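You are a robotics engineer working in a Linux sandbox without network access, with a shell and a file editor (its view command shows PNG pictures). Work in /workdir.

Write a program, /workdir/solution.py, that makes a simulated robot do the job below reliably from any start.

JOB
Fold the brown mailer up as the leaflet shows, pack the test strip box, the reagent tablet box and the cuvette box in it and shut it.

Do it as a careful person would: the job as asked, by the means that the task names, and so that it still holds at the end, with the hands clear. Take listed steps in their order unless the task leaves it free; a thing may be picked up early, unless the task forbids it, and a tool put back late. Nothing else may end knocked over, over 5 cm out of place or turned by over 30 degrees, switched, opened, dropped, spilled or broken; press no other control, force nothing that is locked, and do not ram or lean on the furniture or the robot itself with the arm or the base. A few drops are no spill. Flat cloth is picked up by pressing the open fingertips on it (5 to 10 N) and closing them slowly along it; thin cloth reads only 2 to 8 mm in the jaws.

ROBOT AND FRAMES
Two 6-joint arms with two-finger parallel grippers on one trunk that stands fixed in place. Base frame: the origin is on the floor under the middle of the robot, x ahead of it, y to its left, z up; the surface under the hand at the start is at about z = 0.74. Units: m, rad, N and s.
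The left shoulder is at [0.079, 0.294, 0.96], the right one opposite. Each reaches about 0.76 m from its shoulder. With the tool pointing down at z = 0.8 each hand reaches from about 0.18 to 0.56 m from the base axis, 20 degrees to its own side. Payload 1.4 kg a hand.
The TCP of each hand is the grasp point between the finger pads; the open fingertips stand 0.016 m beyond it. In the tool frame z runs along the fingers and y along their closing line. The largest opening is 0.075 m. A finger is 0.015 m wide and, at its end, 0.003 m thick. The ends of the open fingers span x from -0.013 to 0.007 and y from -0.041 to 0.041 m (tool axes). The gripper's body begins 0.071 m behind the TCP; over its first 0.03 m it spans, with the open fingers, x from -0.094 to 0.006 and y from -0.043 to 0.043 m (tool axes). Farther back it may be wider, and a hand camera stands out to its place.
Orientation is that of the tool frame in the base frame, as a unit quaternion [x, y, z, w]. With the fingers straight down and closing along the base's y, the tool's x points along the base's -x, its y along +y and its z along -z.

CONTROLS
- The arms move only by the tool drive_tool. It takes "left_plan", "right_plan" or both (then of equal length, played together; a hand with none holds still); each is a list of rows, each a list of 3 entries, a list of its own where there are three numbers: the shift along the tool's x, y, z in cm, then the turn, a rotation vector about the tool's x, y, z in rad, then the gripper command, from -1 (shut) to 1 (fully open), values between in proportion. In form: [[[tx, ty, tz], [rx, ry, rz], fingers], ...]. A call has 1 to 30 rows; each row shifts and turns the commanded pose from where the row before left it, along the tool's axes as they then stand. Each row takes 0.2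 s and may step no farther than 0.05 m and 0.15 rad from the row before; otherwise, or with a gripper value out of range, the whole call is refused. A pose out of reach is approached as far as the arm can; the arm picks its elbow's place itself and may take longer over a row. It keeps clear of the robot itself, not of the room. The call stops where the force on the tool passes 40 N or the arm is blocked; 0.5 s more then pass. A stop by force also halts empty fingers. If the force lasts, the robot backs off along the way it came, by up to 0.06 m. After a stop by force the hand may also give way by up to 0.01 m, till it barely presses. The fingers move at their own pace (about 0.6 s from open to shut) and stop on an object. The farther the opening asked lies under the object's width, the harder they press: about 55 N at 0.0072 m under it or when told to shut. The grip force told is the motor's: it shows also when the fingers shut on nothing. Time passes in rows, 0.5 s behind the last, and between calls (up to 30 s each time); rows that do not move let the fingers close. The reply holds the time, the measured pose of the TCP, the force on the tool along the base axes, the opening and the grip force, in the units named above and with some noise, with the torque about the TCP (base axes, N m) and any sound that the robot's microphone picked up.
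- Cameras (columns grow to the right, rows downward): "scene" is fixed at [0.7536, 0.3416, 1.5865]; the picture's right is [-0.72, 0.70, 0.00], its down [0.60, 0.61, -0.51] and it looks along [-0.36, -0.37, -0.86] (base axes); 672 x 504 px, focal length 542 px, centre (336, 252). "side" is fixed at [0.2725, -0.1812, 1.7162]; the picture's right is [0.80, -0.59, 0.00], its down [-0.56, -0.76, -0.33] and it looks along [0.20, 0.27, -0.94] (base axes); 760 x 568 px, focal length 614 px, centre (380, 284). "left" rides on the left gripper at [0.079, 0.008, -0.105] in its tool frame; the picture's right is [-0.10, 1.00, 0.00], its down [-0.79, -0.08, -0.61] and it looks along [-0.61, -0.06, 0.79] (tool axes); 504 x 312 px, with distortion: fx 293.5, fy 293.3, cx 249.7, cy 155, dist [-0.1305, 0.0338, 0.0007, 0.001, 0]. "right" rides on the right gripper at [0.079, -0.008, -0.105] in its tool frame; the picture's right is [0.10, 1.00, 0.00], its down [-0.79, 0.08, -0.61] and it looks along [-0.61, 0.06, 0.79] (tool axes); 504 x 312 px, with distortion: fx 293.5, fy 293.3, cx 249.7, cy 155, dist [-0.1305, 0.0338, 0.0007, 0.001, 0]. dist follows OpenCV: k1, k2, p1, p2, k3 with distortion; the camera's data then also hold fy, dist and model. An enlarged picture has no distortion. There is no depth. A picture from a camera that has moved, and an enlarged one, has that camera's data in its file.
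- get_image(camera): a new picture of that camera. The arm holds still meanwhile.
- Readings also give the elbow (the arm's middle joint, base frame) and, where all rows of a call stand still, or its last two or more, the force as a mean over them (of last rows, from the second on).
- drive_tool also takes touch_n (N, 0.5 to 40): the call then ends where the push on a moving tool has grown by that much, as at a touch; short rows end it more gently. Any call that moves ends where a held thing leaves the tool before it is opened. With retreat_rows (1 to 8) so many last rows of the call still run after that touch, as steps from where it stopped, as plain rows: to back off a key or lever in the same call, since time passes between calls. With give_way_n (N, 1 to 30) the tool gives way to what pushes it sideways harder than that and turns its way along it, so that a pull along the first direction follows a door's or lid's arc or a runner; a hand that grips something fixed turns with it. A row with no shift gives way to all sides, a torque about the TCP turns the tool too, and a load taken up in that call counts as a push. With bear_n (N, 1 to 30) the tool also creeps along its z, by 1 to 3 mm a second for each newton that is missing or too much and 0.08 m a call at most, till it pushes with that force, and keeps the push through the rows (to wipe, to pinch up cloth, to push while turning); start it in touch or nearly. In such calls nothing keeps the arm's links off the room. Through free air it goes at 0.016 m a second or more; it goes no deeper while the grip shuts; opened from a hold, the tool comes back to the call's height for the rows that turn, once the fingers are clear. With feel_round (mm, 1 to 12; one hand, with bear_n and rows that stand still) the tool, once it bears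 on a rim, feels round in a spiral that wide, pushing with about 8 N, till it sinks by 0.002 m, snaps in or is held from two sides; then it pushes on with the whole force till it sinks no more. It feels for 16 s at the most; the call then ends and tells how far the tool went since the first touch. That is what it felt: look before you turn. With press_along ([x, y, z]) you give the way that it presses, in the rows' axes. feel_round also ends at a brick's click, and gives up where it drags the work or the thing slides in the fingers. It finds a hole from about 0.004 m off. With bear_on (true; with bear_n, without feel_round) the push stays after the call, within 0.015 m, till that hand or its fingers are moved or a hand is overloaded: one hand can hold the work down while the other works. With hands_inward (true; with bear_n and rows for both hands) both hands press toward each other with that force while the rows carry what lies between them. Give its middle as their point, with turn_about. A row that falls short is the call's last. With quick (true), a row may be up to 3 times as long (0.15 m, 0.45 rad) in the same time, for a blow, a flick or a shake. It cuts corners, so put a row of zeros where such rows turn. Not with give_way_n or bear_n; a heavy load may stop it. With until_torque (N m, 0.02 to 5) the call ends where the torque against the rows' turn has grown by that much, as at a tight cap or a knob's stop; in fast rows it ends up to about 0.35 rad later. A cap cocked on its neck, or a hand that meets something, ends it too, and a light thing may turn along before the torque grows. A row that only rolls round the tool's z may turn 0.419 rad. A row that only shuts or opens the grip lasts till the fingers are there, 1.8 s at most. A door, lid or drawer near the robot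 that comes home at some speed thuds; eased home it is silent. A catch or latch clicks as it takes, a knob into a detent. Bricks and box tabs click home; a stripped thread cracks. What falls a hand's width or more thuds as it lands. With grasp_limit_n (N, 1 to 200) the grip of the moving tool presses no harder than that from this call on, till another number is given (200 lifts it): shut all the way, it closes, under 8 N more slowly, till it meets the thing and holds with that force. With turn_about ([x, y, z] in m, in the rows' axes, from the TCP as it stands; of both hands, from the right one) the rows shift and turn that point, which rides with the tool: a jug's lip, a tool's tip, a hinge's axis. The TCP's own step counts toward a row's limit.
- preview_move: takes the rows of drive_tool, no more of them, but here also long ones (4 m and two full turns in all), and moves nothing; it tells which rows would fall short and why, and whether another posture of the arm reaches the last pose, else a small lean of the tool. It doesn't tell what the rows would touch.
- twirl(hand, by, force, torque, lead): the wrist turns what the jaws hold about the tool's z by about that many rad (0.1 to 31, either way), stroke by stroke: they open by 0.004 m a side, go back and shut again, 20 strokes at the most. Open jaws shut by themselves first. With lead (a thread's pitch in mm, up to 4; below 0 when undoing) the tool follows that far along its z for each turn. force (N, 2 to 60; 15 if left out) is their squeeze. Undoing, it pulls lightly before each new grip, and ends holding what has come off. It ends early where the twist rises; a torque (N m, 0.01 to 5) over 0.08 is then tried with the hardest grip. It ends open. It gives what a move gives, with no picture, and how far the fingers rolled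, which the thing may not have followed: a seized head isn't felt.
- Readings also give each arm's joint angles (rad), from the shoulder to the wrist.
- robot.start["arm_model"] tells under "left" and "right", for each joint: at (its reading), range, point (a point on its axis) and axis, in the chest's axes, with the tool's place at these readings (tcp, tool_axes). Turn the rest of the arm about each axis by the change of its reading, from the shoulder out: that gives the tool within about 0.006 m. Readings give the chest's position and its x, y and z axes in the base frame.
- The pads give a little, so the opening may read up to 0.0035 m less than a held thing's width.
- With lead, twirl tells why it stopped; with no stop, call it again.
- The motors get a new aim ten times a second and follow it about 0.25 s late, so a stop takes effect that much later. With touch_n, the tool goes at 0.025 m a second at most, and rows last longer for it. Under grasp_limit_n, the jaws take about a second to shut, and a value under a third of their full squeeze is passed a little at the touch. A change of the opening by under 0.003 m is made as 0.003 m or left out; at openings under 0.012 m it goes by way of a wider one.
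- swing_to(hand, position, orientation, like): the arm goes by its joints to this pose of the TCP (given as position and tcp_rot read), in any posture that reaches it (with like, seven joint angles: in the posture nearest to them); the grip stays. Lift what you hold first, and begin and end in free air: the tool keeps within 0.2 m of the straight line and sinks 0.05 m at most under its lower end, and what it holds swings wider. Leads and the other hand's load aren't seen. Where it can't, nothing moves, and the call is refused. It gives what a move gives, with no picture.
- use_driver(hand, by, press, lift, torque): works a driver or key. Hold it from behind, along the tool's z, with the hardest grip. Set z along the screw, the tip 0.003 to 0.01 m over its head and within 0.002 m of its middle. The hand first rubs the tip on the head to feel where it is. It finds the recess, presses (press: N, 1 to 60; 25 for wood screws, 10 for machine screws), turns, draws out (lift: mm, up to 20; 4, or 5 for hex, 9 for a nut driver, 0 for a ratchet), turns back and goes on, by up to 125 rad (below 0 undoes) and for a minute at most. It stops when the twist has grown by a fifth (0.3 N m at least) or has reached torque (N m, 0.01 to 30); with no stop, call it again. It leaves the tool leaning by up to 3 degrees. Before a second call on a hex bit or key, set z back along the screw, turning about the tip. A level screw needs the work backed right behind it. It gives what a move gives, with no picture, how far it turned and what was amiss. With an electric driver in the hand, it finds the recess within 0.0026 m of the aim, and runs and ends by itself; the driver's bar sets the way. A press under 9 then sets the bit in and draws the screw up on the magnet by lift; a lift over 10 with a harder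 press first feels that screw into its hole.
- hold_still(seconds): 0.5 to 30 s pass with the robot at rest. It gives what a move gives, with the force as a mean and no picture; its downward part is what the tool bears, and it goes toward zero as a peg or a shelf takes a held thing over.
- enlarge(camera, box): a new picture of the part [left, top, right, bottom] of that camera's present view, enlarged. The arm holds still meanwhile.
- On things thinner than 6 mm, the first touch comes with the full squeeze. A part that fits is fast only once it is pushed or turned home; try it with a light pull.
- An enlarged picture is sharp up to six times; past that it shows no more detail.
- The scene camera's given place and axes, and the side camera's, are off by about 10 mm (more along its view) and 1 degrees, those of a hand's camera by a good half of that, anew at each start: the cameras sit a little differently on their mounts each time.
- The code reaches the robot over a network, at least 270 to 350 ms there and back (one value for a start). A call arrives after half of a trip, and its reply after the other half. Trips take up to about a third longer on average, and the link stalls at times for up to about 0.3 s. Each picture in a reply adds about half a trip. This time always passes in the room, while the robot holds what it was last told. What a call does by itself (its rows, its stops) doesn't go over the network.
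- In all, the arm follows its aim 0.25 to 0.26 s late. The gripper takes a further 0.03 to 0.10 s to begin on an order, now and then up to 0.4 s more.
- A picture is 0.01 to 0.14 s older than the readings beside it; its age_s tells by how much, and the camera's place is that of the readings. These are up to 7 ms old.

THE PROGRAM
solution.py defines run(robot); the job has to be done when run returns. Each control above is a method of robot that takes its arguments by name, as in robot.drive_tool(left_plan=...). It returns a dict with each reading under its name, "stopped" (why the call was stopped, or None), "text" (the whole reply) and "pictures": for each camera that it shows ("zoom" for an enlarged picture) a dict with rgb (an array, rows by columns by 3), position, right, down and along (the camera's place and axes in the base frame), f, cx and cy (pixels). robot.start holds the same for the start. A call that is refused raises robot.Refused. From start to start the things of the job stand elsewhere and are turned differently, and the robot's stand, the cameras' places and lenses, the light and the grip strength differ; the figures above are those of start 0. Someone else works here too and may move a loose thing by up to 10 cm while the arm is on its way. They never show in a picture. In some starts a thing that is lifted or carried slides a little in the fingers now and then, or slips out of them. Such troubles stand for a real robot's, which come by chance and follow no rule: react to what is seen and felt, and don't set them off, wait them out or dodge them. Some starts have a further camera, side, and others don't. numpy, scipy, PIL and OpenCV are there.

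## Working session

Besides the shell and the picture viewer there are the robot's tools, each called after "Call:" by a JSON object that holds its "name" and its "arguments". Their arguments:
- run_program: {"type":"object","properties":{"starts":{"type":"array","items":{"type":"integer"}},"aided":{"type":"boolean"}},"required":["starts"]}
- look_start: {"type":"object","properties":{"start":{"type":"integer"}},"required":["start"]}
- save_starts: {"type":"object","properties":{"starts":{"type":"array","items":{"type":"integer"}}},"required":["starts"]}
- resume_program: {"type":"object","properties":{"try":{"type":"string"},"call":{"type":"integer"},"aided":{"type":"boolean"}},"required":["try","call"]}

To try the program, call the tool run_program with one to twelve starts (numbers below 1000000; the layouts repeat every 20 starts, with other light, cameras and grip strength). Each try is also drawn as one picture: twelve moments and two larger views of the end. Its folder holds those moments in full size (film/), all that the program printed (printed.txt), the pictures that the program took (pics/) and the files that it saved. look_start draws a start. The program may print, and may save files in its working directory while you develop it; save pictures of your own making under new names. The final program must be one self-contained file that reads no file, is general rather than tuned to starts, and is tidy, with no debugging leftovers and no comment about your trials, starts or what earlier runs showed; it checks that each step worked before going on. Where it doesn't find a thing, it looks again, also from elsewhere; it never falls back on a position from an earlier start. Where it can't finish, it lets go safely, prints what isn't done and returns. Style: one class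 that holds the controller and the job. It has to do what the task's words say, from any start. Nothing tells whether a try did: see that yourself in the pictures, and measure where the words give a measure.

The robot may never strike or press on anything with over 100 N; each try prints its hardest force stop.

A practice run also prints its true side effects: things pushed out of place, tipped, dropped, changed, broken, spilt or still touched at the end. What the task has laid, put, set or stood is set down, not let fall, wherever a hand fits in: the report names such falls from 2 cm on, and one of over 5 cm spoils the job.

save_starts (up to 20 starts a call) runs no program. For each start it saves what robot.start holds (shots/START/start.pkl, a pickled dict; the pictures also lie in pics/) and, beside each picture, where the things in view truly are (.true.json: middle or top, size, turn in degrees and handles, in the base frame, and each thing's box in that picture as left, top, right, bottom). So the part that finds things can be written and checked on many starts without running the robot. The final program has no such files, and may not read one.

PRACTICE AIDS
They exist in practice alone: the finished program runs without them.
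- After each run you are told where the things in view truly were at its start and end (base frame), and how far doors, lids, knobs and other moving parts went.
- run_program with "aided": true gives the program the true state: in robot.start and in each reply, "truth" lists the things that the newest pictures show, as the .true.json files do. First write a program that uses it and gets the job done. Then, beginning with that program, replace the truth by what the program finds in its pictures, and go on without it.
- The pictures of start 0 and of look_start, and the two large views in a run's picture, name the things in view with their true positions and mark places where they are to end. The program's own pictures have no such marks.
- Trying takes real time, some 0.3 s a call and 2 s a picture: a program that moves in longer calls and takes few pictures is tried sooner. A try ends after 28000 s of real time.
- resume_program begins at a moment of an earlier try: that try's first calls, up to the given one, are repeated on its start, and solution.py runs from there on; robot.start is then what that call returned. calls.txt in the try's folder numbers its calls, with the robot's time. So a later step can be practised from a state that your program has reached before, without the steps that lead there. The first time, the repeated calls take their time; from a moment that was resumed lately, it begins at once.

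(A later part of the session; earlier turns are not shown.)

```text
truly, parts that move: brown mailer front wall turns from 90 (shut) to 0 (open) degrees: 0 at the start, 0 to 144.8 on the way, 85.6 at the end; brown mailer right front ear turns from 90 (shut) to 0 (open) degrees: -0 at the start, -23.2 to 149.7 on the way, 87.5 at the end; brown mailer left front ear turns from 90 (shut) to 0 (open) degrees: -0 at the start, -23.2 to 153.4 on the way, 89.4 at the end; brown mailer right outer wall turns from 90 (shut) to 0 (open) degrees: -0 at the start, -0.1 to 3.2 on the way, 0.5 at the end; brown mailer left wall top turns from 90 (shut) to 0 (open) degrees: 0 at the start, 0 to 70.5 on the way, 34.8 at the end; brown mailer left inner wall turns from 90 (shut) to 0 (open) degrees: 0 at the start, 0 to 123.2 on the way, 72.4 at the end; brown mailer left outer wall turns from 90 (shut) to 0 (open) degrees: -0 at the start, -0.1 to 90.5 on the way, 51.8 at the end; brown mailer right wall top turns from 90 (shut) to 0 (open) degrees: 0 at the start, 0 to 0.9 on the way, 0.7 at the end

start 135: the program ran to its end; ended at 1121 s after 607 calls; force stops 0; side effects: none; picture: runs/085_start135/film.png
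truly, at the start (base frame, m): brown mailer middle [0.272, 0.086, 0.741], turned -124.0 degrees; test strip box middle [0.288, 0.38, 0.748], turned -94.0 degrees; brown mailer inside top [0.275, 0.084, 0.743], turned -124.0 degrees; reagent tablet box middle [0.487, 0.203, 0.749], turned -46.0 degrees; cuvette box middle [0.376, -0.17, 0.748], turned 18.0 degrees; brown mailer right back ear middle [0.275, -0.059, 0.741], turned to 0.0 degrees (shut 90.0, open 0.0); brown mailer left wall top middle [0.362, 0.222, 0.741], turned to 0.0 degrees (shut 90.0, open 0.0); brown mailer left outer wall middle [0.343, 0.194, 0.741], turned to -0.0 degrees (shut 90.0, open 0.0); brown mailer left front ear middle [0.268, 0.231, 0.741], turned to -0.0 degrees (shut 90.0, open 0.0); brown mailer left inner wall middle [0.38, 0.25, 0.741], turned to 0.0 degrees (shut 90.0, open 0.0); brown mailer right outer wall middle [0.2, -0.021, 0.741], turned to -0.0 degrees (shut 90.0, open 0.0); brown mailer back wall middle [0.342, 0.039, 0.741], turned to -0.0 degrees (shut 90.0, open 0.0); brown mailer right wall top middle [0.182, -0.05, 0.741], turned to 0.0 degrees (shut 90.0, open 0.0); brown mailer right lid wing middle [0.351, -0.098, 0.741], turned to 0.0 degrees (shut 90.0, open 0.0); brown mailer right inner wall middle [0.163, -0.077, 0.741], turned to 0.0 degrees (shut 90.0, open 0.0); brown mailer left back ear middle [0.407, 0.139, 0.741], turned to 0.0 degrees (shut 90.0, open 0.0)
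truly, at the end (base frame, m): brown mailer middle [0.385, 0.01, 0.741], turned -92.0 degrees; test strip box middle [0.391, 0.064, 0.751], turned -93.0 degrees; reagent tablet box middle [0.39, 0.012, 0.752], turned -92.0 degrees; cuvette box middle [0.382, -0.046, 0.751], turned 88.0 degrees; brown mailer left wall top middle [0.388, 0.105, 0.803], turned to 81.2 degrees (shut 90.0, open 0.0); brown mailer right wall top middle [0.381, -0.086, 0.803], turned to 80.9 degrees (shut 90.0, open 0.0); brown mailer left front ear middle [0.357, 0.106, 0.771], turned to 89.5 degrees (shut 90.0, open 0.0); brown mailer left lid wing middle [0.388, 0.097, 0.778], turned to 89.1 degrees (shut 90.0, open 0.0); brown mailer left outer wall middle [0.388, 0.108, 0.772], turned to 89.6 degrees (shut 90.0, open 0.0); brown mailer left inner wall middle [0.388, 0.101, 0.774], turned to 98.1 degrees (shut 90.0, open 0.0); brown mailer right front ear middle [0.351, -0.084, 0.771], turned to 89.5 degrees (shut 90.0, open 0.0); brown mailer right outer wall middle [0.381, -0.089, 0.772], turned to 89.6 degrees (shut 90.0, open 0.0); brown mailer right lid wing middle [0.382, -0.076, 0.778], turned to 92.3 degrees (shut 90.0, open 0.0); brown mailer right inner wall middle [0.381, -0.082, 0.774], turned to 98.4 degrees (shut 90.0, open 0.0); brown mailer left back ear middle [0.417, 0.104, 0.77], turned to 89.5 degrees (shut 90.0, open 0.0); brown mailer right back ear middle [0.411, -0.086, 0.77], turned to 89.5 degrees (shut 90.0, open 0.0)
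truly, parts that move: brown mailer right back ear turns from 90 (shut) to 0 (open) degrees: 0 at the start, -27.8 to 145.5 on the way, 89.5 at the end; brown mailer left wall top turns from 90 (shut) to 0 (open) degrees: 0 at the start, 0 to 97.6 on the way, 81.2 at the end; brown mailer left outer wall turns from 90 (shut) to 0 (open) degrees: -0 at the start, -0 to 90.4 on the way, 89.6 at the end; brown mailer left front ear turns from 90 (shut) to 0 (open) degrees: -0 at the start, -27.9 to 153.4 on the way, 89.5 at the end; brown mailer left inner wall turns from 90 (shut) to 0 (open) degrees: 0 at the start, 0 to 110 on the way, 98.1 at the end; brown mailer right outer wall turns from 90 (shut) to 0 (open) degrees: -0 at the start, -0.1 to 90.4 on the way, 89.6 at the end; brown mailer back wall turns from 90 (shut) to 0 (open) degrees: -0 at the start, -0 to 148.2 on the way, 91.2 at the end; brown mailer right wall top turns from 90 (shut) to 0 (open) degrees: 0 at the start, 0 to 98 on the way, 80.9 at the end

start 136: the program ran to its end; ended at 1125 s after 615 calls; force stops 0; side effects: none; picture: runs/085_start136/film.png
truly, at the start (base frame, m): brown mailer middle [0.356, 0.009, 0.741], turned -85.0 degrees; test strip box middle [0.516, 0.378, 0.748], turned 173.0 degrees; brown mailer inside top [0.36, 0.009, 0.743], turned -85.0 degrees; reagent tablet box middle [0.301, 0.295, 0.749], turned -110.0 degrees; cuvette box middle [0.278, -0.244, 0.748], turned -64.0 degrees; brown mailer left inner wall middle [0.338, 0.204, 0.741], turned to 0.0 degrees (shut 90.0, open 0.0); brown mailer left wall top middle [0.341, 0.171, 0.741], turned to 0.0 degrees (shut 90.0, open 0.0); brown mailer left outer wall middle [0.344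, 0.138, 0.741], turned to -0.0 degrees (shut 90.0, open 0.0); brown mailer right front ear middle [0.284, -0.117, 0.741], turned to -0.0 degrees (shut 90.0, open 0.0); brown mailer front wall middle [0.272, 0.001, 0.741], turned to 0.0 degrees (shut 90.0, open 0.0); brown mailer left front ear middle [0.262, 0.12, 0.741], turned to -0.0 degrees (shut 90.0, open 0.0); brown mailer left back ear middle [0.428, 0.135, 0.741], turned to 0.0 degrees (shut 90.0, open 0.0); brown mailer right outer wall middle [0.367, -0.119, 0.741], turned to -0.0 degrees (shut 90.0, open 0.0); brown mailer right wall top middle [0.37, -0.153, 0.741], turned to 0.0 degrees (shut 90.0, open 0.0); brown mailer right inner wall middle [0.373, -0.186, 0.741], turned to 0.0 degrees (shut 90.0, open 0.0); brown mailer right back ear middle [0.449, -0.102, 0.741], turned to 0.0 degrees (shut 90.0, open 0.0)
truly, at the end (base frame, m): brown mailer middle [0.403, 0.004, 0.741], turned -87.0 degrees; test strip box middle [0.405, 0.06, 0.751], turned 92.0 degrees; brown mailer inside top [0.407, 0.004, 0.743], turned -87.0 degrees; reagent tablet box middle [0.407, 0.006, 0.752], turned -87.0 degrees; cuvette box middle [0.409, -0.052, 0.751], turned -88.0 degrees; brown mailer left wall top middle [0.397, 0.099, 0.803], turned to 81.5 degrees (shut 90.0, open 0.0); brown mailer right wall top middle [0.409, -0.091, 0.803], turned to 80.6 degrees (shut 90.0, open 0.0); brown mailer left front ear middle [0.366, 0.097, 0.771], turned to 89.5 degrees (shut 90.0, open 0.0); brown mailer right front ear middle [0.378, -0.093, 0.771], turned to 89.5 degrees (shut 90.0, open 0.0); brown mailer left outer wall middle [0.397, 0.102, 0.772], turned to 89.6 degrees (shut 90.0, open 0.0); brown mailer left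 lid wing middle [0.398, 0.091, 0.778], turned to 90.1 degrees (shut 90.0, open 0.0); brown mailer left inner wall middle [0.397, 0.095, 0.774], turned to 97.8 degrees (shut 90.0, open 0.0); brown mailer right outer wall middle [0.409, -0.094, 0.772], turned to 89.6 degrees (shut 90.0, open 0.0); brown mailer right lid wing middle [0.409, -0.082, 0.778], turned to 92.6 degrees (shut 90.0, open 0.0); brown mailer right inner wall middle [0.408, -0.087, 0.774], turned to 98.6 degrees (shut 90.0, open 0.0); brown mailer left back ear middle [0.427, 0.101, 0.77], turned to 89.5 degrees (shut 90.0, open 0.0)
truly, parts that move: brown mailer left inner wall turns from 90 (shut) to 0 (open) degrees: 0 at the start, 0 to 110 on the way, 97.8 at the end; brown mailer left wall top turns from 90 (shut) to 0 (open) degrees: 0 at the start, 0 to 97.9 on the way, 81.5 at the end; brown mailer left outer wall turns from 90 (shut) to 0 (open) degrees: -0 at the start, -0.7 to 90.4 on the way, 89.6 at the end; brown mailer right front ear turns from 90 (shut) to 0 (open) degrees: -0 at the start, -27.9 to 153.3 on the way, 89.5 at the end; brown mailer front wall turns from 90 (shut) to 0 (open) degrees: 0 at the start, 0 to 147 on the way, 89.1 at the end; brown mailer left front ear turns from 90 (shut) to 0 (open) degrees: -0 at the start, -27.9 to 150.5 on the way, 89.5 at the end; brown mailer left back ear turns from 90 (shut) to 0 (open) degrees: 0 at the start, -11.6 to 143.8 on the way, 89.5 at the end; brown mailer right outer wall turns from 90 (shut) to 0 (open) degrees: -0 at the start, -0.1 to 90.4 on the way, 89.6 at the end

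start 137: the program ran to its end; ended at 1049 s after 578 calls; force stops 0; side effects: none; picture: runs/085_start137/film.png
truly, at the start (base frame, m): brown mailer middle [0.303, -0.005, 0.741], turned -70.0 degrees; test strip box middle [0.501, 0.252, 0.748], turned -65.0 degrees; brown mailer inside top [0.307, -0.003, 0.743], turned -70.0 degrees; reagent tablet box middle [0.558, 0.377, 0.749], turned -92.0 degrees; cuvette box middle [0.498, -0.223, 0.748], turned 17.0 degrees; brown mailer right outer wall middle [0.348, -0.126, 0.741], turned to -0.0 degrees (shut 90.0, open 0.0); brown mailer right wall top middle [0.36, -0.157, 0.741], turned to 0.0 degrees (shut 90.0, open 0.0); brown mailer right front ear middle [0.267, -0.145, 0.741], turned to -0.0 degrees (shut 90.0, open 0.0); brown mailer right back ear middle [0.422, -0.087, 0.741], turned to 0.0 degrees (shut 90.0, open 0.0); brown mailer right inner wall middle [0.372, -0.189, 0.741], turned to 0.0 degrees (shut 90.0, open 0.0); brown mailer front wall middle [0.224, -0.034, 0.741], turned to 0.0 degrees (shut 90.0, open 0.0); brown mailer left back ear middle [0.34, 0.135, 0.741], turned to 0.0 degrees (shut 90.0, open 0.0); brown mailer back wall middle [0.382, 0.025, 0.741], turned to -0.0 degrees (shut 90.0, open 0.0); brown mailer left lid wing middle [0.422, 0.156, 0.741], turned to 0.0 degrees (shut 90.0, open 0.0); brown mailer left wall top middle [0.246, 0.148, 0.741], turned to 0.0 degrees (shut 90.0, open 0.0); brown mailer left inner wall middle [0.235, 0.179, 0.741], turned to 0.0 degrees (shut 90.0, open 0.0)
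truly, at the end (base frame, m): brown mailer middle [0.38, 0.01, 0.741], turned -86.0 degrees; brown mailer inside top [0.384, 0.011, 0.743], turned -86.0 degrees; reagent tablet box middle [0.385, 0.011, 0.752], turned -87.0 degrees; cuvette box middle [0.384, -0.047, 0.751], turned 90.0 degrees; brown mailer left wall top middle [0.374, 0.105, 0.803], turned to 80.7 degrees (shut 90.0, open 0.0); brown mailer right wall top middle [0.386, -0.085, 0.803], turned to 81.2 degrees (shut 90.0, open 0.0); brown mailer left front ear middle [0.344, 0.103, 0.771], turned to 89.5 degrees (shut 90.0, open 0.0); brown mailer left outer wall middle [0.374, 0.109, 0.772], turned to 89.6 degrees (shut 90.0, open 0.0); brown mailer left lid wing middle [0.376, 0.096, 0.778], turned to 92.7 degrees (shut 90.0, open 0.0); brown mailer left inner wall middle [0.374, 0.102, 0.774], turned to 98.5 degrees (shut 90.0, open 0.0); brown mailer right front ear middle [0.356, -0.087, 0.771], turned to 89.5 degrees (shut 90.0, open 0.0); brown mailer right outer wall middle [0.386, -0.088, 0.772], turned to 89.6 degrees (shut 90.0, open 0.0); brown mailer right lid wing middle [0.387, -0.076, 0.778], turned to 91.4 degrees (shut 90.0, open 0.0); brown mailer right inner wall middle [0.386, -0.081, 0.774], turned to 98.1 degrees (shut 90.0, open 0.0); brown mailer left back ear middle [0.404, 0.107, 0.77], turned to 89.5 degrees (shut 90.0, open 0.0); brown mailer right back ear middle [0.416, -0.083, 0.77], turned to 89.5 degrees (shut 90.0, open 0.0)
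truly, parts that move: brown mailer right outer wall turns from 90 (shut) to 0 (open) degrees: -0 at the start, -0.1 to 90.4 on the way, 89.6 at the end; brown mailer right wall top turns from 90 (shut) to 0 (open) degrees: 0 at the start, 0 to 98 on the way, 81.2 at the end; brown mailer right front ear turns from 90 (shut) to 0 (open) degrees: -0 at the start, -27.9 to 152.5 on the way, 89.5 at the end; brown mailer right back ear turns from 90 (shut) to 0 (open) degrees: 0 at the start, -27.6 to 147.1 on the way, 89.5 at the end; brown mailer right inner wall turns from 90 (shut) to 0 (open) degrees: 0 at the start, 0 to 110 on the way, 98.1 at the end; brown mailer front wall turns from 90 (shut) to 0 (open) degrees: 0 at the start, 0 to 147 on the way, 89.2 at the end; brown mailer left back ear turns from 90 (shut) to 0 (open) degrees: 0 at the start, -11.5 to 147.3 on the way, 89.5 at the end; brown mailer back wall turns from 90 (shut) to 0 (open) degrees: -0 at the start, -0 to 147.8 on the way, 91.2 at the end

start 138: the program ran to its end; ended at 1100 s after 584 calls; force stops 0; side effects: none; picture: runs/085_start138/film.png
truly, at the start (base frame, m): brown mailer middle [0.349, 0.052, 0.741], turned -103.0 degrees; test strip box middle [0.512, 0.268, 0.748], turned -148.0 degrees; brown mailer inside top [0.353, 0.052, 0.743], turned -103.0 degrees; reagent tablet box middle [0.366, 0.361, 0.749], turned -2.0 degrees; cuvette box middle [0.485, -0.301, 0.748], turned -29.0 degrees; brown mailer right front ear middle [0.242, -0.045, 0.741], turned to -0.0 degrees (shut 90.0, open 0.0); brown mailer right outer wall middle [0.321, -0.074, 0.741], turned to -0.0 degrees (shut 90.0, open 0.0); brown mailer right wall top middle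 [0.313, -0.107, 0.741], turned to 0.0 degrees (shut 90.0, open 0.0); brown mailer right inner wall middle [0.306, -0.139, 0.741], turned to 0.0 degrees (shut 90.0, open 0.0); brown mailer front wall middle [0.266, 0.071, 0.741], turned to 0.0 degrees (shut 90.0, open 0.0); brown mailer right back ear middle [0.404, -0.082, 0.741], turned to 0.0 degrees (shut 90.0, open 0.0); brown mailer back wall middle [0.431, 0.034, 0.741], turned to -0.0 degrees (shut 90.0, open 0.0); brown mailer left front ear middle [0.293, 0.186, 0.741], turned to -0.0 degrees (shut 90.0, open 0.0); brown mailer left inner wall middle [0.391, 0.244, 0.741], turned to 0.0 degrees (shut 90.0, open 0.0); brown mailer left wall top middle [0.384, 0.211, 0.741], turned to 0.0 degrees (shut 90.0, open 0.0); brown mailer left outer wall middle [0.377, 0.178, 0.741], turned to -0.0 degrees (shut 90.0, open 0.0)
truly, at the end (base frame, m): brown mailer middle [0.384, 0.005, 0.741], turned -88.0 degrees; test strip box middle [0.385, 0.061, 0.751], turned -89.0 degrees; reagent tablet box middle [0.386, 0.007, 0.752], turned -88.0 degrees; cuvette box middle [0.386, -0.049, 0.751], turned -90.0 degrees; brown mailer left wall top middle [0.38, 0.101, 0.803], turned to 81.6 degrees (shut 90.0, open 0.0); brown mailer right wall top middle [0.388, -0.09, 0.803], turned to 80.9 degrees (shut 90.0, open 0.0); brown mailer left front ear middle [0.35, 0.099, 0.771], turned to 89.5 degrees (shut 90.0, open 0.0); brown mailer right front ear middle [0.357, -0.091, 0.771], turned to 89.5 degrees (shut 90.0, open 0.0); brown mailer left outer wall middle [0.38, 0.104, 0.772], turned to 89.6 degrees (shut 90.0, open 0.0); brown mailer left lid wing middle [0.381, 0.093, 0.778], turned to 89.8 degrees (shut 90.0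, open 0.0); brown mailer left inner wall middle [0.38, 0.097, 0.774], turned to 97.6 degrees (shut 90.0, open 0.0); brown mailer right outer wall middle [0.388, -0.093, 0.772], turned to 89.6 degrees (shut 90.0, open 0.0); brown mailer right lid wing middle [0.388, -0.081, 0.778], turned to 91.3 degrees (shut 90.0, open 0.0); brown mailer right inner wall middle [0.388, -0.086, 0.774], turned to 98.4 degrees (shut 90.0, open 0.0); brown mailer left back ear middle [0.41, 0.102, 0.77], turned to 89.5 degrees (shut 90.0, open 0.0); brown mailer lid middle [0.384, 0.006, 0.8], turned to 91.3 degrees (shut 90.0, open 0.0)
truly, parts that move: brown mailer right front ear turns from 90 (shut) to 0 (open) degrees: -0 at the start, -27.9 to 152 on the way, 89.5 at the end; brown mailer right outer wall turns from 90 (shut) to 0 (open) degrees: -0 at the start, -0.1 to 90.4 on the way, 89.6 at the end; brown mailer right wall top turns from 90 (shut) to 0 (open) degrees: 0 at the start, 0 to 98.2 on the way, 80.9 at the end; brown mailer right inner wall turns from 90 (shut) to 0 (open) degrees: 0 at the start, 0 to 107.9 on the way, 98.4 at the end; brown mailer front wall turns from 90 (shut) to 0 (open) degrees: 0 at the start, 0 to 146.5 on the way, 89.2 at the end; brown mailer right back ear turns from 90 (shut) to 0 (open) degrees: 0 at the start, -27.9 to 144.3 on the way, 89.5 at the end; brown mailer back wall turns from 90 (shut) to 0 (open) degrees: -0 at the start, -0 to 148.3 on the way, 91.2 at the end; brown mailer left front ear turns from 90 (shut) to 0 (open) degrees: -0 at the start, -27.9 to 153.3 on the way, 89.5 at the end

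start 139: the program ran to its end; ended at 1105 s after 606 calls; force stops 0; side effects: none; picture: runs/085_start139/film.png
truly, at the start (base frame, m): brown mailer middle [0.284, -0.008, 0.741], turned -101.0 degrees; test strip box middle [0.465, 0.225, 0.748], turned 109.0 degrees; brown mailer inside top [0.288, -0.008, 0.743], turned -101.0 degrees; reagent tablet box middle [0.216, 0.263, 0.749], turned -5.0 degrees; cuvette box middle [0.356, -0.413, 0.748], turned -119.0 degrees; brown mailer right back ear middle [0.342, -0.14, 0.741], turned to 0.0 degrees (shut 90.0, open 0.0); brown mailer right outer wall middle [0.259, -0.134, 0.741], turned to -0.0 degrees (shut 90.0, open 0.0); brown mailer right wall top middle [0.252, -0.167, 0.741], turned to 0.0 degrees (shut 90.0, open 0.0); brown mailer back wall middle [0.367, -0.024, 0.741], turned to -0.0 degrees (shut 90.0, open 0.0); brown mailer right lid wing middle [0.427, -0.148, 0.741], turned to 0.0 degrees (shut 90.0, open 0.0); brown mailer right inner wall middle [0.246, -0.2, 0.741], turned to 0.0 degrees (shut 90.0, open 0.0); brown mailer right front ear middle [0.179, -0.108, 0.741], turned to -0.0 degrees (shut 90.0, open 0.0); brown mailer lid middle [0.448, -0.04, 0.741], turned to -0.0 degrees (shut 90.0, open 0.0); brown mailer left wall top middle [0.316, 0.152, 0.741], turned to 0.0 degrees (shut 90.0, open 0.0); brown mailer left outer wall middle [0.31, 0.119, 0.741], turned to -0.0 degrees (shut 90.0, open 0.0); brown mailer left inner wall middle [0.323, 0.185, 0.741], turned to 0.0 degrees (shut 90.0, open 0.0)
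truly, at the end (base frame, m): brown mailer middle [0.375, 0.011, 0.741], turned -89.0 degrees; brown mailer inside top [0.379, 0.011, 0.743], turned -89.0 degrees; reagent tablet box middle [0.379, 0.012, 0.752], turned -90.0 degrees; cuvette box middle [0.377, -0.047, 0.751], turned -91.0 degrees; brown mailer left wall top middle [0.374, 0.106, 0.803], turned to 80.5 degrees (shut 90.0, open 0.0); brown mailer right wall top middle [0.376, -0.085, 0.803], turned to 80.4 degrees (shut 90.0, open 0.0); brown mailer left front ear middle [0.343, 0.105, 0.771], turned to 89.5 degrees (shut 90.0, open 0.0); brown mailer left lid wing middle [0.374, 0.098, 0.779], turned to 89.7 degrees (shut 90.0, open 0.0); brown mailer left outer wall middle [0.374, 0.109, 0.772], turned to 89.6 degrees (shut 90.0, open 0.0); brown mailer right front ear middle [0.345, -0.085, 0.771], turned to 89.5 degrees (shut 90.0, open 0.0); brown mailer left inner wall middle [0.374, 0.102, 0.774], turned to 98.7 degrees (shut 90.0, open 0.0); brown mailer right outer wall middle [0.376, -0.088, 0.772], turned to 89.6 degrees (shut 90.0, open 0.0); brown mailer right lid wing middle [0.376, -0.076, 0.779], turned to 91.8 degrees (shut 90.0, open 0.0); brown mailer right inner wall middle [0.376, -0.081, 0.774], turned to 98.8 degrees (shut 90.0, open 0.0); brown mailer left back ear middle [0.403, 0.106, 0.77], turned to 89.5 degrees (shut 90.0, open 0.0); brown mailer right back ear middle [0.405, -0.084, 0.77], turned to 89.5 degrees (shut 90.0, open 0.0)
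truly, parts that move: brown mailer right back ear turns from 90 (shut) to 0 (open) degrees: 0 at the start, -26.1 to 148.6 on the way, 89.5 at the end; brown mailer right outer wall turns from 90 (shut) to 0 (open) degrees: -0 at the start, -0.1 to 90.4 on the way, 89.6 at the end; brown mailer right wall top turns from 90 (shut) to 0 (open) degrees: 0 at the start, 0 to 98.1 on the way, 80.4 at the end; brown mailer back wall turns from 90 (shut) to 0 (open) degrees: -0 at the start, -0 to 147.3 on the way, 91.2 at the end; brown mailer right lid wing turns from 90 (shut) to 0 (open) degrees: 0 at the start, 0 to 157 on the way, 91.8 at the end; brown mailer right inner wall turns from 90 (shut) to 0 (open) degrees: 0 at the start, 0 to 107.7 on the way, 98.8 at the end; brown mailer right front ear turns from 90 (shut) to 0 (open) degrees: -0 at the start, -26.5 to 155.5 on the way, 89.5 at the end; brown mailer lid turns from 90 (shut) to 0 (open) degrees: -0 at the start, -0.6 to 90.3 on the way, 90.3 at the end

start 120: the program ran to its end; ended at 1100 s after 597 calls; force stops 1, the hardest at 41 N; side effects: none; picture: runs/085_start120/film.png
truly, at the start (base frame, m): brown mailer middle [0.381, 0.035, 0.741], turned -109.0 degrees; test strip box middle [0.588, 0.28, 0.748], turned 170.0 degrees; brown mailer inside top [0.385, 0.033, 0.743], turned -109.0 degrees; reagent tablet box middle [0.62, 0.202, 0.749], turned 89.0 degrees; cuvette box middle [0.45, -0.307, 0.748], turned -36.0 degrees; brown mailer right wall top middle [0.329, -0.12, 0.741], turned to 0.0 degrees (shut 90.0, open 0.0); brown mailer right outer wall middle [0.34, -0.088, 0.741], turned to -0.0 degrees (shut 90.0, open 0.0); brown mailer right inner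 wall middle [0.318, -0.151, 0.741], turned to 0.0 degrees (shut 90.0, open 0.0); brown mailer right front ear middle [0.264, -0.051, 0.741], turned to -0.0 degrees (shut 90.0, open 0.0); brown mailer left front ear middle [0.34, 0.174, 0.741], turned to -0.0 degrees (shut 90.0, open 0.0); brown mailer right back ear middle [0.422, -0.104, 0.741], turned to 0.0 degrees (shut 90.0, open 0.0); brown mailer front wall middle [0.301, 0.061, 0.741], turned to 0.0 degrees (shut 90.0, open 0.0); brown mailer left outer wall middle [0.422, 0.157, 0.741], turned to -0.0 degrees (shut 90.0, open 0.0); brown mailer left wall top middle [0.432, 0.189, 0.741], turned to 0.0 degrees (shut 90.0, open 0.0); brown mailer left inner wall middle [0.443, 0.221, 0.741], turned to 0.0 degrees (shut 90.0, open 0.0); brown mailer back wall middle [0.461, 0.008, 0.741], turned to -0.0 degrees (shut 90.0, open 0.0)
truly, at the end (base frame, m): brown mailer middle [0.394, 0.006, 0.741], turned -93.0 degrees; test strip box middle [0.4, 0.062, 0.751], turned 86.0 degrees; brown mailer inside top [0.398, 0.006, 0.743], turned -93.0 degrees; reagent tablet box middle [0.399, 0.008, 0.752], turned 86.0 degrees; cuvette box middle [0.392, -0.049, 0.751], turned -93.0 degrees; brown mailer left wall top middle [0.398, 0.101, 0.803], turned to 81.4 degrees (shut 90.0, open 0.0); brown mailer right wall top middle [0.389, -0.089, 0.803], turned to 81.0 degrees (shut 90.0, open 0.0); brown mailer left front ear middle [0.367, 0.103, 0.771], turned to 89.5 degrees (shut 90.0, open 0.0); brown mailer left outer wall middle [0.398, 0.105, 0.772], turned to 89.6 degrees (shut 90.0, open 0.0); brown mailer right front ear middle [0.359, -0.087, 0.771], turned to 89.5 degrees (shut 90.0, open 0.0); brown mailer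 left lid wing middle [0.399, 0.093, 0.778], turned to 90.6 degrees (shut 90.0, open 0.0); brown mailer left inner wall middle [0.398, 0.098, 0.774], turned to 97.8 degrees (shut 90.0, open 0.0); brown mailer right outer wall middle [0.389, -0.092, 0.772], turned to 89.6 degrees (shut 90.0, open 0.0); brown mailer right lid wing middle [0.39, -0.08, 0.778], turned to 92.9 degrees (shut 90.0, open 0.0); brown mailer right inner wall middle [0.389, -0.085, 0.774], turned to 98.2 degrees (shut 90.0, open 0.0); brown mailer left back ear middle [0.428, 0.1, 0.77], turned to 89.5 degrees (shut 90.0, open 0.0)
truly, parts that move: brown mailer right wall top turns from 90 (shut) to 0 (open) degrees: 0 at the start, 0 to 98.1 on the way, 81 at the end; brown mailer right outer wall turns from 90 (shut) to 0 (open) degrees: -0 at the start, -0.1 to 90.4 on the way, 89.6 at the end; brown mailer right inner wall turns from 90 (shut) to 0 (open) degrees: 0 at the start, 0 to 107.5 on the way, 98.2 at the end; brown mailer right front ear turns from 90 (shut) to 0 (open) degrees: -0 at the start, -24.1 to 151.1 on the way, 89.5 at the end; brown mailer left front ear turns from 90 (shut) to 0 (open) degrees: -0 at the start, -24.1 to 152.1 on the way, 89.5 at the end; brown mailer right back ear turns from 90 (shut) to 0 (open) degrees: 0 at the start, -25.7 to 145.5 on the way, 89.5 at the end; brown mailer front wall turns from 90 (shut) to 0 (open) degrees: 0 at the start, 0 to 145.1 on the way, 89.1 at the end; brown mailer left outer wall turns from 90 (shut) to 0 (open) degrees: -0 at the start, -0.8 to 90.4 on the way, 89.6 at the end

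start 122: the program ran to its end; ended at 1247 s after 677 calls; force stops 1, the hardest at 42 N; side effects: none; picture: runs/085_start122/film.png
truly, at the start (base frame, m): brown mailer middle [0.39, 0.005, 0.741], turned -73.0 degrees; test strip box middle [0.538, 0.283, 0.748], turned 91.0 degrees; brown mailer inside top [0.394, 0.006, 0.743], turned -73.0 degrees; reagent tablet box middle [0.669, 0.327, 0.749], turned -153.0 degrees; cuvette box middle [0.362, -0.331, 0.748], turned -63.0 degrees; brown mailer front wall middle [0.31, -0.02, 0.741], turned to -0.0 degrees (shut 90.0, open 0.0); brown mailer right front ear middle [0.346, -0.133, 0.741], turned to -0.0 degrees (shut 90.0, open 0.0); brown mailer left front ear middle [0.276, 0.094, 0.741], turned to -0.0 degrees (shut 90.0, open 0.0); brown mailer right outer wall middle [0.429, -0.118, 0.741], turned to -0.0 degrees (shut 90.0, open 0.0); brown mailer right wall top middle [0.439, -0.151, 0.741], turned to 0.0 degrees (shut 90.0, open 0.0); brown mailer left outer wall middle [0.352, 0.128, 0.741], turned to -0.0 degrees (shut 90.0, open 0.0); brown mailer right inner wall middle [0.448, -0.183, 0.741], turned to 0.0 degrees (shut 90.0, open 0.0); brown mailer back wall middle [0.471, 0.03, 0.741], turned to -0.0 degrees (shut 90.0, open 0.0); brown mailer left wall top middle [0.342, 0.16, 0.741], turned to 0.0 degrees (shut 90.0, open 0.0); brown mailer right back ear middle [0.505, -0.084, 0.741], turned to 0.0 degrees (shut 90.0, open 0.0); brown mailer left inner wall middle [0.332, 0.192, 0.741], turned to 0.0 degrees (shut 90.0, open 0.0)
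truly, at the end (base frame, m): brown mailer middle [0.338, -0.078, 0.741], turned -52.0 degrees; test strip box middle [0.307, -0.024, 0.751], turned 125.0 degrees; brown mailer inside top [0.341, -0.075, 0.743], turned -52.0 degrees; reagent tablet box middle [0.342, -0.074, 0.752], turned -54.0 degrees; cuvette box middle [0.375, -0.131, 0.751], turned -50.0 degrees; brown mailer right lid wing middle [0.389, -0.148, 0.814], turned to 91.7 degrees (shut 90.0, open 0.0); brown mailer right wall top middle [0.397, -0.153, 0.803], turned to 80.5 degrees (shut 90.0, open 0.0); brown mailer right outer wall middle [0.399, -0.155, 0.772], turned to 89.6 degrees (shut 90.0, open 0.0); brown mailer right inner wall middle [0.394, -0.15, 0.774], turned to 98.7 degrees (shut 90.0, open 0.0); brown mailer tuck flap middle [0.292, -0.114, 0.855], turned to 51.6 degrees (shut 90.0, open 0.0); brown mailer right back ear middle [0.42, -0.135, 0.77], turned to 89.5 degrees (shut 90.0, open 0.0); brown mailer lid middle [0.346, -0.072, 0.833], turned to 53.8 degrees (shut 90.0, open 0.0); brown mailer front wall middle [0.296, -0.111, 0.772], turned to 90.6 degrees (shut 90.0, open 0.0); brown mailer left wall top middle [0.28, -0.003, 0.803], turned to 80.6 degrees (shut 90.0, open 0.0); brown mailer left back ear middle [0.303, 0.015, 0.77], turned to 89.5 degrees (shut 90.0, open 0.0); brown mailer left lid wing middle [0.282, -0.012, 0.814], turned to 91.0 degrees (shut 90.0, open 0.0)
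truly, parts that move: brown mailer front wall turns from 90 (shut) to 0 (open) degrees: -0 at the start, -0 to 146.6 on the way, 90.6 at the end; brown mailer right front ear turns from 90 (shut) to 0 (open) degrees: -0 at the start, -27.9 to 153.6 on the way, 89.5 at the end; brown mailer left front ear turns from 90 (shut) to 0 (open) degrees: -0 at the start, -27.9 to 150.2 on the way, 89.5 at the end; brown mailer right outer wall turns from 90 (shut) to 0 (open) degrees: -0 at the start, -0.1 to 90.4 on the way, 89.6 at the end; brown mailer right wall top turns from 90 (shut) to 0 (open) degrees: 0 at the start, 0 to 98.7 on the way, 80.5 at the end; brown mailer left outer wall turns from 90 (shut) to 0 (open) degrees: -0 at the start, -0.2 to 90.4 on the way, 89.6 at the end; brown mailer right inner wall turns from 90 (shut) to 0 (open) degrees: 0 at the start, 0 to 106.2 on the way, 98.7 at the end; brown mailer back wall turns from 90 (shut) to 0 (open) degrees: -0 at the start, -0 to 148.6 on the way, 91.2 at the end

start 124: the program ran to its end; ended at 1039 s after 568 calls; force stops 0; side effects: none; picture: runs/085_start124/film.png
truly, at the start (base frame, m): brown mailer middle [0.357, 0.098, 0.741], turned -100.0 degrees; test strip box middle [0.533, 0.332, 0.748], turned -168.0 degrees; brown mailer inside top [0.361, 0.098, 0.743], turned -100.0 degrees; reagent tablet box middle [0.539, 0.43, 0.749], turned -149.0 degrees; cuvette box middle [0.53, -0.212, 0.748], turned 156.0 degrees; brown mailer right front ear middle [0.254, -0.003, 0.741], turned to -0.0 degrees (shut 90.0, open 0.0); brown mailer right wall top middle [0.328, -0.062, 0.741], turned to 0.0 degrees (shut 90.0, open 0.0); brown mailer right outer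 wall middle [0.334, -0.028, 0.741], turned to -0.0 degrees (shut 90.0, open 0.0); brown mailer right inner wall middle [0.322, -0.094, 0.741], turned to 0.0 degrees (shut 90.0, open 0.0); brown mailer right back ear middle [0.417, -0.033, 0.741], turned to 0.0 degrees (shut 90.0, open 0.0); brown mailer front wall middle [0.274, 0.114, 0.741], turned to 0.0 degrees (shut 90.0, open 0.0); brown mailer left inner wall middle [0.392, 0.291, 0.741], turned to 0.0 degrees (shut 90.0, open 0.0); brown mailer left front ear middle [0.297, 0.23, 0.741], turned to -0.0 degrees (shut 90.0, open 0.0); brown mailer left wall top middle [0.386, 0.259, 0.741], turned to 0.0 degrees (shut 90.0, open 0.0); brown mailer left outer wall middle [0.38, 0.225, 0.741], turned to -0.0 degrees (shut 90.0, open 0.0); brown mailer back wall middle [0.44, 0.083, 0.741], turned to -0.0 degrees (shut 90.0, open 0.0)
truly, at the end (base frame, m): brown mailer middle [0.379, 0.01, 0.741], turned -92.0 degrees; test strip box middle [0.387, 0.066, 0.751], turned -92.0 degrees; reagent tablet box middle [0.385, 0.011, 0.752], turned -92.0 degrees; cuvette box middle [0.378, -0.048, 0.751], turned 89.0 degrees; brown mailer left wall top middle [0.381, 0.105, 0.803], turned to 81.0 degrees (shut 90.0, open 0.0); brown mailer right wall top middle [0.376, -0.085, 0.803], turned to 80.7 degrees (shut 90.0, open 0.0); brown mailer left front ear middle [0.351, 0.106, 0.771], turned to 89.5 degrees (shut 90.0, open 0.0); brown mailer left outer wall middle [0.381, 0.109, 0.772], turned to 89.6 degrees (shut 90.0, open 0.0); brown mailer left lid wing middle [0.382, 0.096, 0.778], turned to 91.6 degrees (shut 90.0, open 0.0); brown mailer left inner wall middle [0.381, 0.102, 0.774], turned to 98.2 degrees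 (shut 90.0, open 0.0); brown mailer right front ear middle [0.346, -0.084, 0.771], turned to 89.5 degrees (shut 90.0, open 0.0); brown mailer right outer wall middle [0.376, -0.088, 0.772], turned to 89.6 degrees (shut 90.0, open 0.0); brown mailer right lid wing middle [0.377, -0.076, 0.778], turned to 93.3 degrees (shut 90.0, open 0.0); brown mailer right inner wall middle [0.376, -0.081, 0.774], turned to 98.5 degrees (shut 90.0, open 0.0); brown mailer left back ear middle [0.411, 0.104, 0.77], turned to 89.5 degrees (shut 90.0, open 0.0); brown mailer right back ear middle [0.406, -0.086, 0.77], turned to 89.5 degrees (shut 90.0, open 0.0)
truly, parts that move: brown mailer right front ear turns from 90 (shut) to 0 (open) degrees: -0 at the start, -27.9 to 155.1 on the way, 89.5 at the end; brown mailer right wall top turns from 90 (shut) to 0 (open) degrees: 0 at the start, 0 to 98 on the way, 80.7 at the end; brown mailer right outer wall turns from 90 (shut) to 0 (open) degrees: -0 at the start, -0.1 to 90.4 on the way, 89.6 at the end; brown mailer right inner wall turns from 90 (shut) to 0 (open) degrees: 0 at the start, 0 to 110 on the way, 98.5 at the end; brown mailer right back ear turns from 90 (shut) to 0 (open) degrees: 0 at the start, -28.1 to 148.3 on the way, 89.5 at the end; brown mailer front wall turns from 90 (shut) to 0 (open) degrees: 0 at the start, 0 to 147 on the way, 89.2 at the end; brown mailer left inner wall turns from 90 (shut) to 0 (open) degrees: 0 at the start, 0 to 109.8 on the way, 98.2 at the end; brown mailer left front ear turns from 90 (shut) to 0 (open) degrees: -0 at the start, -27.9 to 152.1 on the way, 89.5 at the end

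start 128: the program ran to its end; ended at 1098 s after 594 calls; force stops 0; side effects: none; picture: runs/085_start128/film.png
truly, at the start (base frame, m): brown mailer middle [0.304, 0.031, 0.741], turned -95.0 degrees; test strip box middle [0.247, 0.391, 0.748], turned -85.0 degrees; brown mailer inside top [0.308, 0.031, 0.743], turned -95.0 degrees; reagent tablet box middle [0.548, 0.32, 0.749], turned 169.0 degrees; cuvette box middle [0.213, -0.333, 0.748], turned 149.0 degrees; brown mailer right outer wall middle [0.293, -0.098, 0.741], turned to -0.0 degrees (shut 90.0, open 0.0); brown mailer left inner wall middle [0.322, 0.226, 0.741], turned to 0.0 degrees (shut 90.0, open 0.0); brown mailer right back ear middle [0.377, -0.095, 0.741], turned to 0.0 degrees (shut 90.0, open 0.0); brown mailer right wall top middle [0.29, -0.131, 0.741], turned to 0.0 degrees (shut 90.0, open 0.0); brown mailer left wall top middle [0.319, 0.193, 0.741], turned to 0.0 degrees (shut 90.0, open 0.0); brown mailer right inner wall middle [0.287, -0.164, 0.741], turned to 0.0 degrees (shut 90.0, open 0.0); brown mailer right front ear middle [0.211, -0.08, 0.741], turned to -0.0 degrees (shut 90.0, open 0.0); brown mailer left outer wall middle [0.316, 0.159, 0.741], turned to -0.0 degrees (shut 90.0, open 0.0); brown mailer back wall middle [0.389, 0.023, 0.741], turned to -0.0 degrees (shut 90.0, open 0.0); brown mailer left back ear middle [0.398, 0.142, 0.741], turned to 0.0 degrees (shut 90.0, open 0.0); brown mailer right lid wing middle [0.462, -0.093, 0.741], turned to 0.0 degrees (shut 90.0, open 0.0)
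truly, at the end (base frame, m): brown mailer middle [0.384, 0.007, 0.741], turned -88.0 degrees; test strip box middle [0.388, 0.06, 0.751], turned -90.0 degrees; brown mailer inside top [0.388, 0.008, 0.743], turned -88.0 degrees; reagent tablet box middle [0.39, 0.007, 0.752], turned 91.0 degrees; cuvette box middle [0.39, -0.048, 0.751], turned 91.0 degrees; brown mailer left wall top middle [0.382, 0.103, 0.803], turned to 81.1 degrees (shut 90.0, open 0.0); brown mailer right wall top middle [0.387, -0.088, 0.803], turned to 81.1 degrees (shut 90.0, open 0.0); brown mailer left front ear middle [0.351, 0.102, 0.771], turned to 89.5 degrees (shut 90.0, open 0.0); brown mailer right front ear middle [0.357, -0.089, 0.771], turned to 89.5 degrees (shut 90.0, open 0.0); brown mailer left outer wall middle [0.381, 0.106, 0.772], turned to 89.6 degrees (shut 90.0, open 0.0); brown mailer left lid wing middle [0.383, 0.094, 0.778], turned to 91.5 degrees (shut 90.0, open 0.0); brown mailer left inner wall middle [0.382, 0.099, 0.774], turned to 98.1 degrees (shut 90.0, open 0.0); brown mailer right outer wall middle [0.387, -0.091, 0.772], turned to 89.6 degrees (shut 90.0, open 0.0); brown mailer right lid wing middle [0.388, -0.078, 0.778], turned to 92.6 degrees (shut 90.0, open 0.0); brown mailer right inner wall middle [0.387, -0.084, 0.774], turned to 98.1 degrees (shut 90.0, open 0.0); brown mailer left back ear middle [0.411, 0.103, 0.77], turned to 89.5 degrees (shut 90.0, open 0.0)
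truly, parts that move: brown mailer right outer wall turns from 90 (shut) to 0 (open) degrees: -0 at the start, -0.1 to 90.4 on the way, 89.6 at the end; brown mailer left inner wall turns from 90 (shut) to 0 (open) degrees: 0 at the start, 0 to 108.9 on the way, 98.1 at the end; brown mailer right back ear turns from 90 (shut) to 0 (open) degrees: 0 at the start, -28.5 to 146.9 on the way, 89.5 at the end; brown mailer right wall top turns from 90 (shut) to 0 (open) degrees: 0 at the start, 0 to 98 on the way, 81.1 at the end; brown mailer left wall top turns from 90 (shut) to 0 (open) degrees: 0 at the start, 0 to 97.6 on the way, 81.1 at the end; brown mailer right inner wall turns from 90 (shut) to 0 (open) degrees: 0 at the start, 0 to 108.8 on the way, 98.1 at the end; brown mailer right front ear turns from 90 (shut) to 0 (open) degrees: -0 at the start, -27.9 to 150 on the way, 89.5 at the end; brown mailer left outer wall turns from 90 (shut) to 0 (open) degrees: -0 at the start, -0.1 to 90.4 on the way, 89.6 at the end
```

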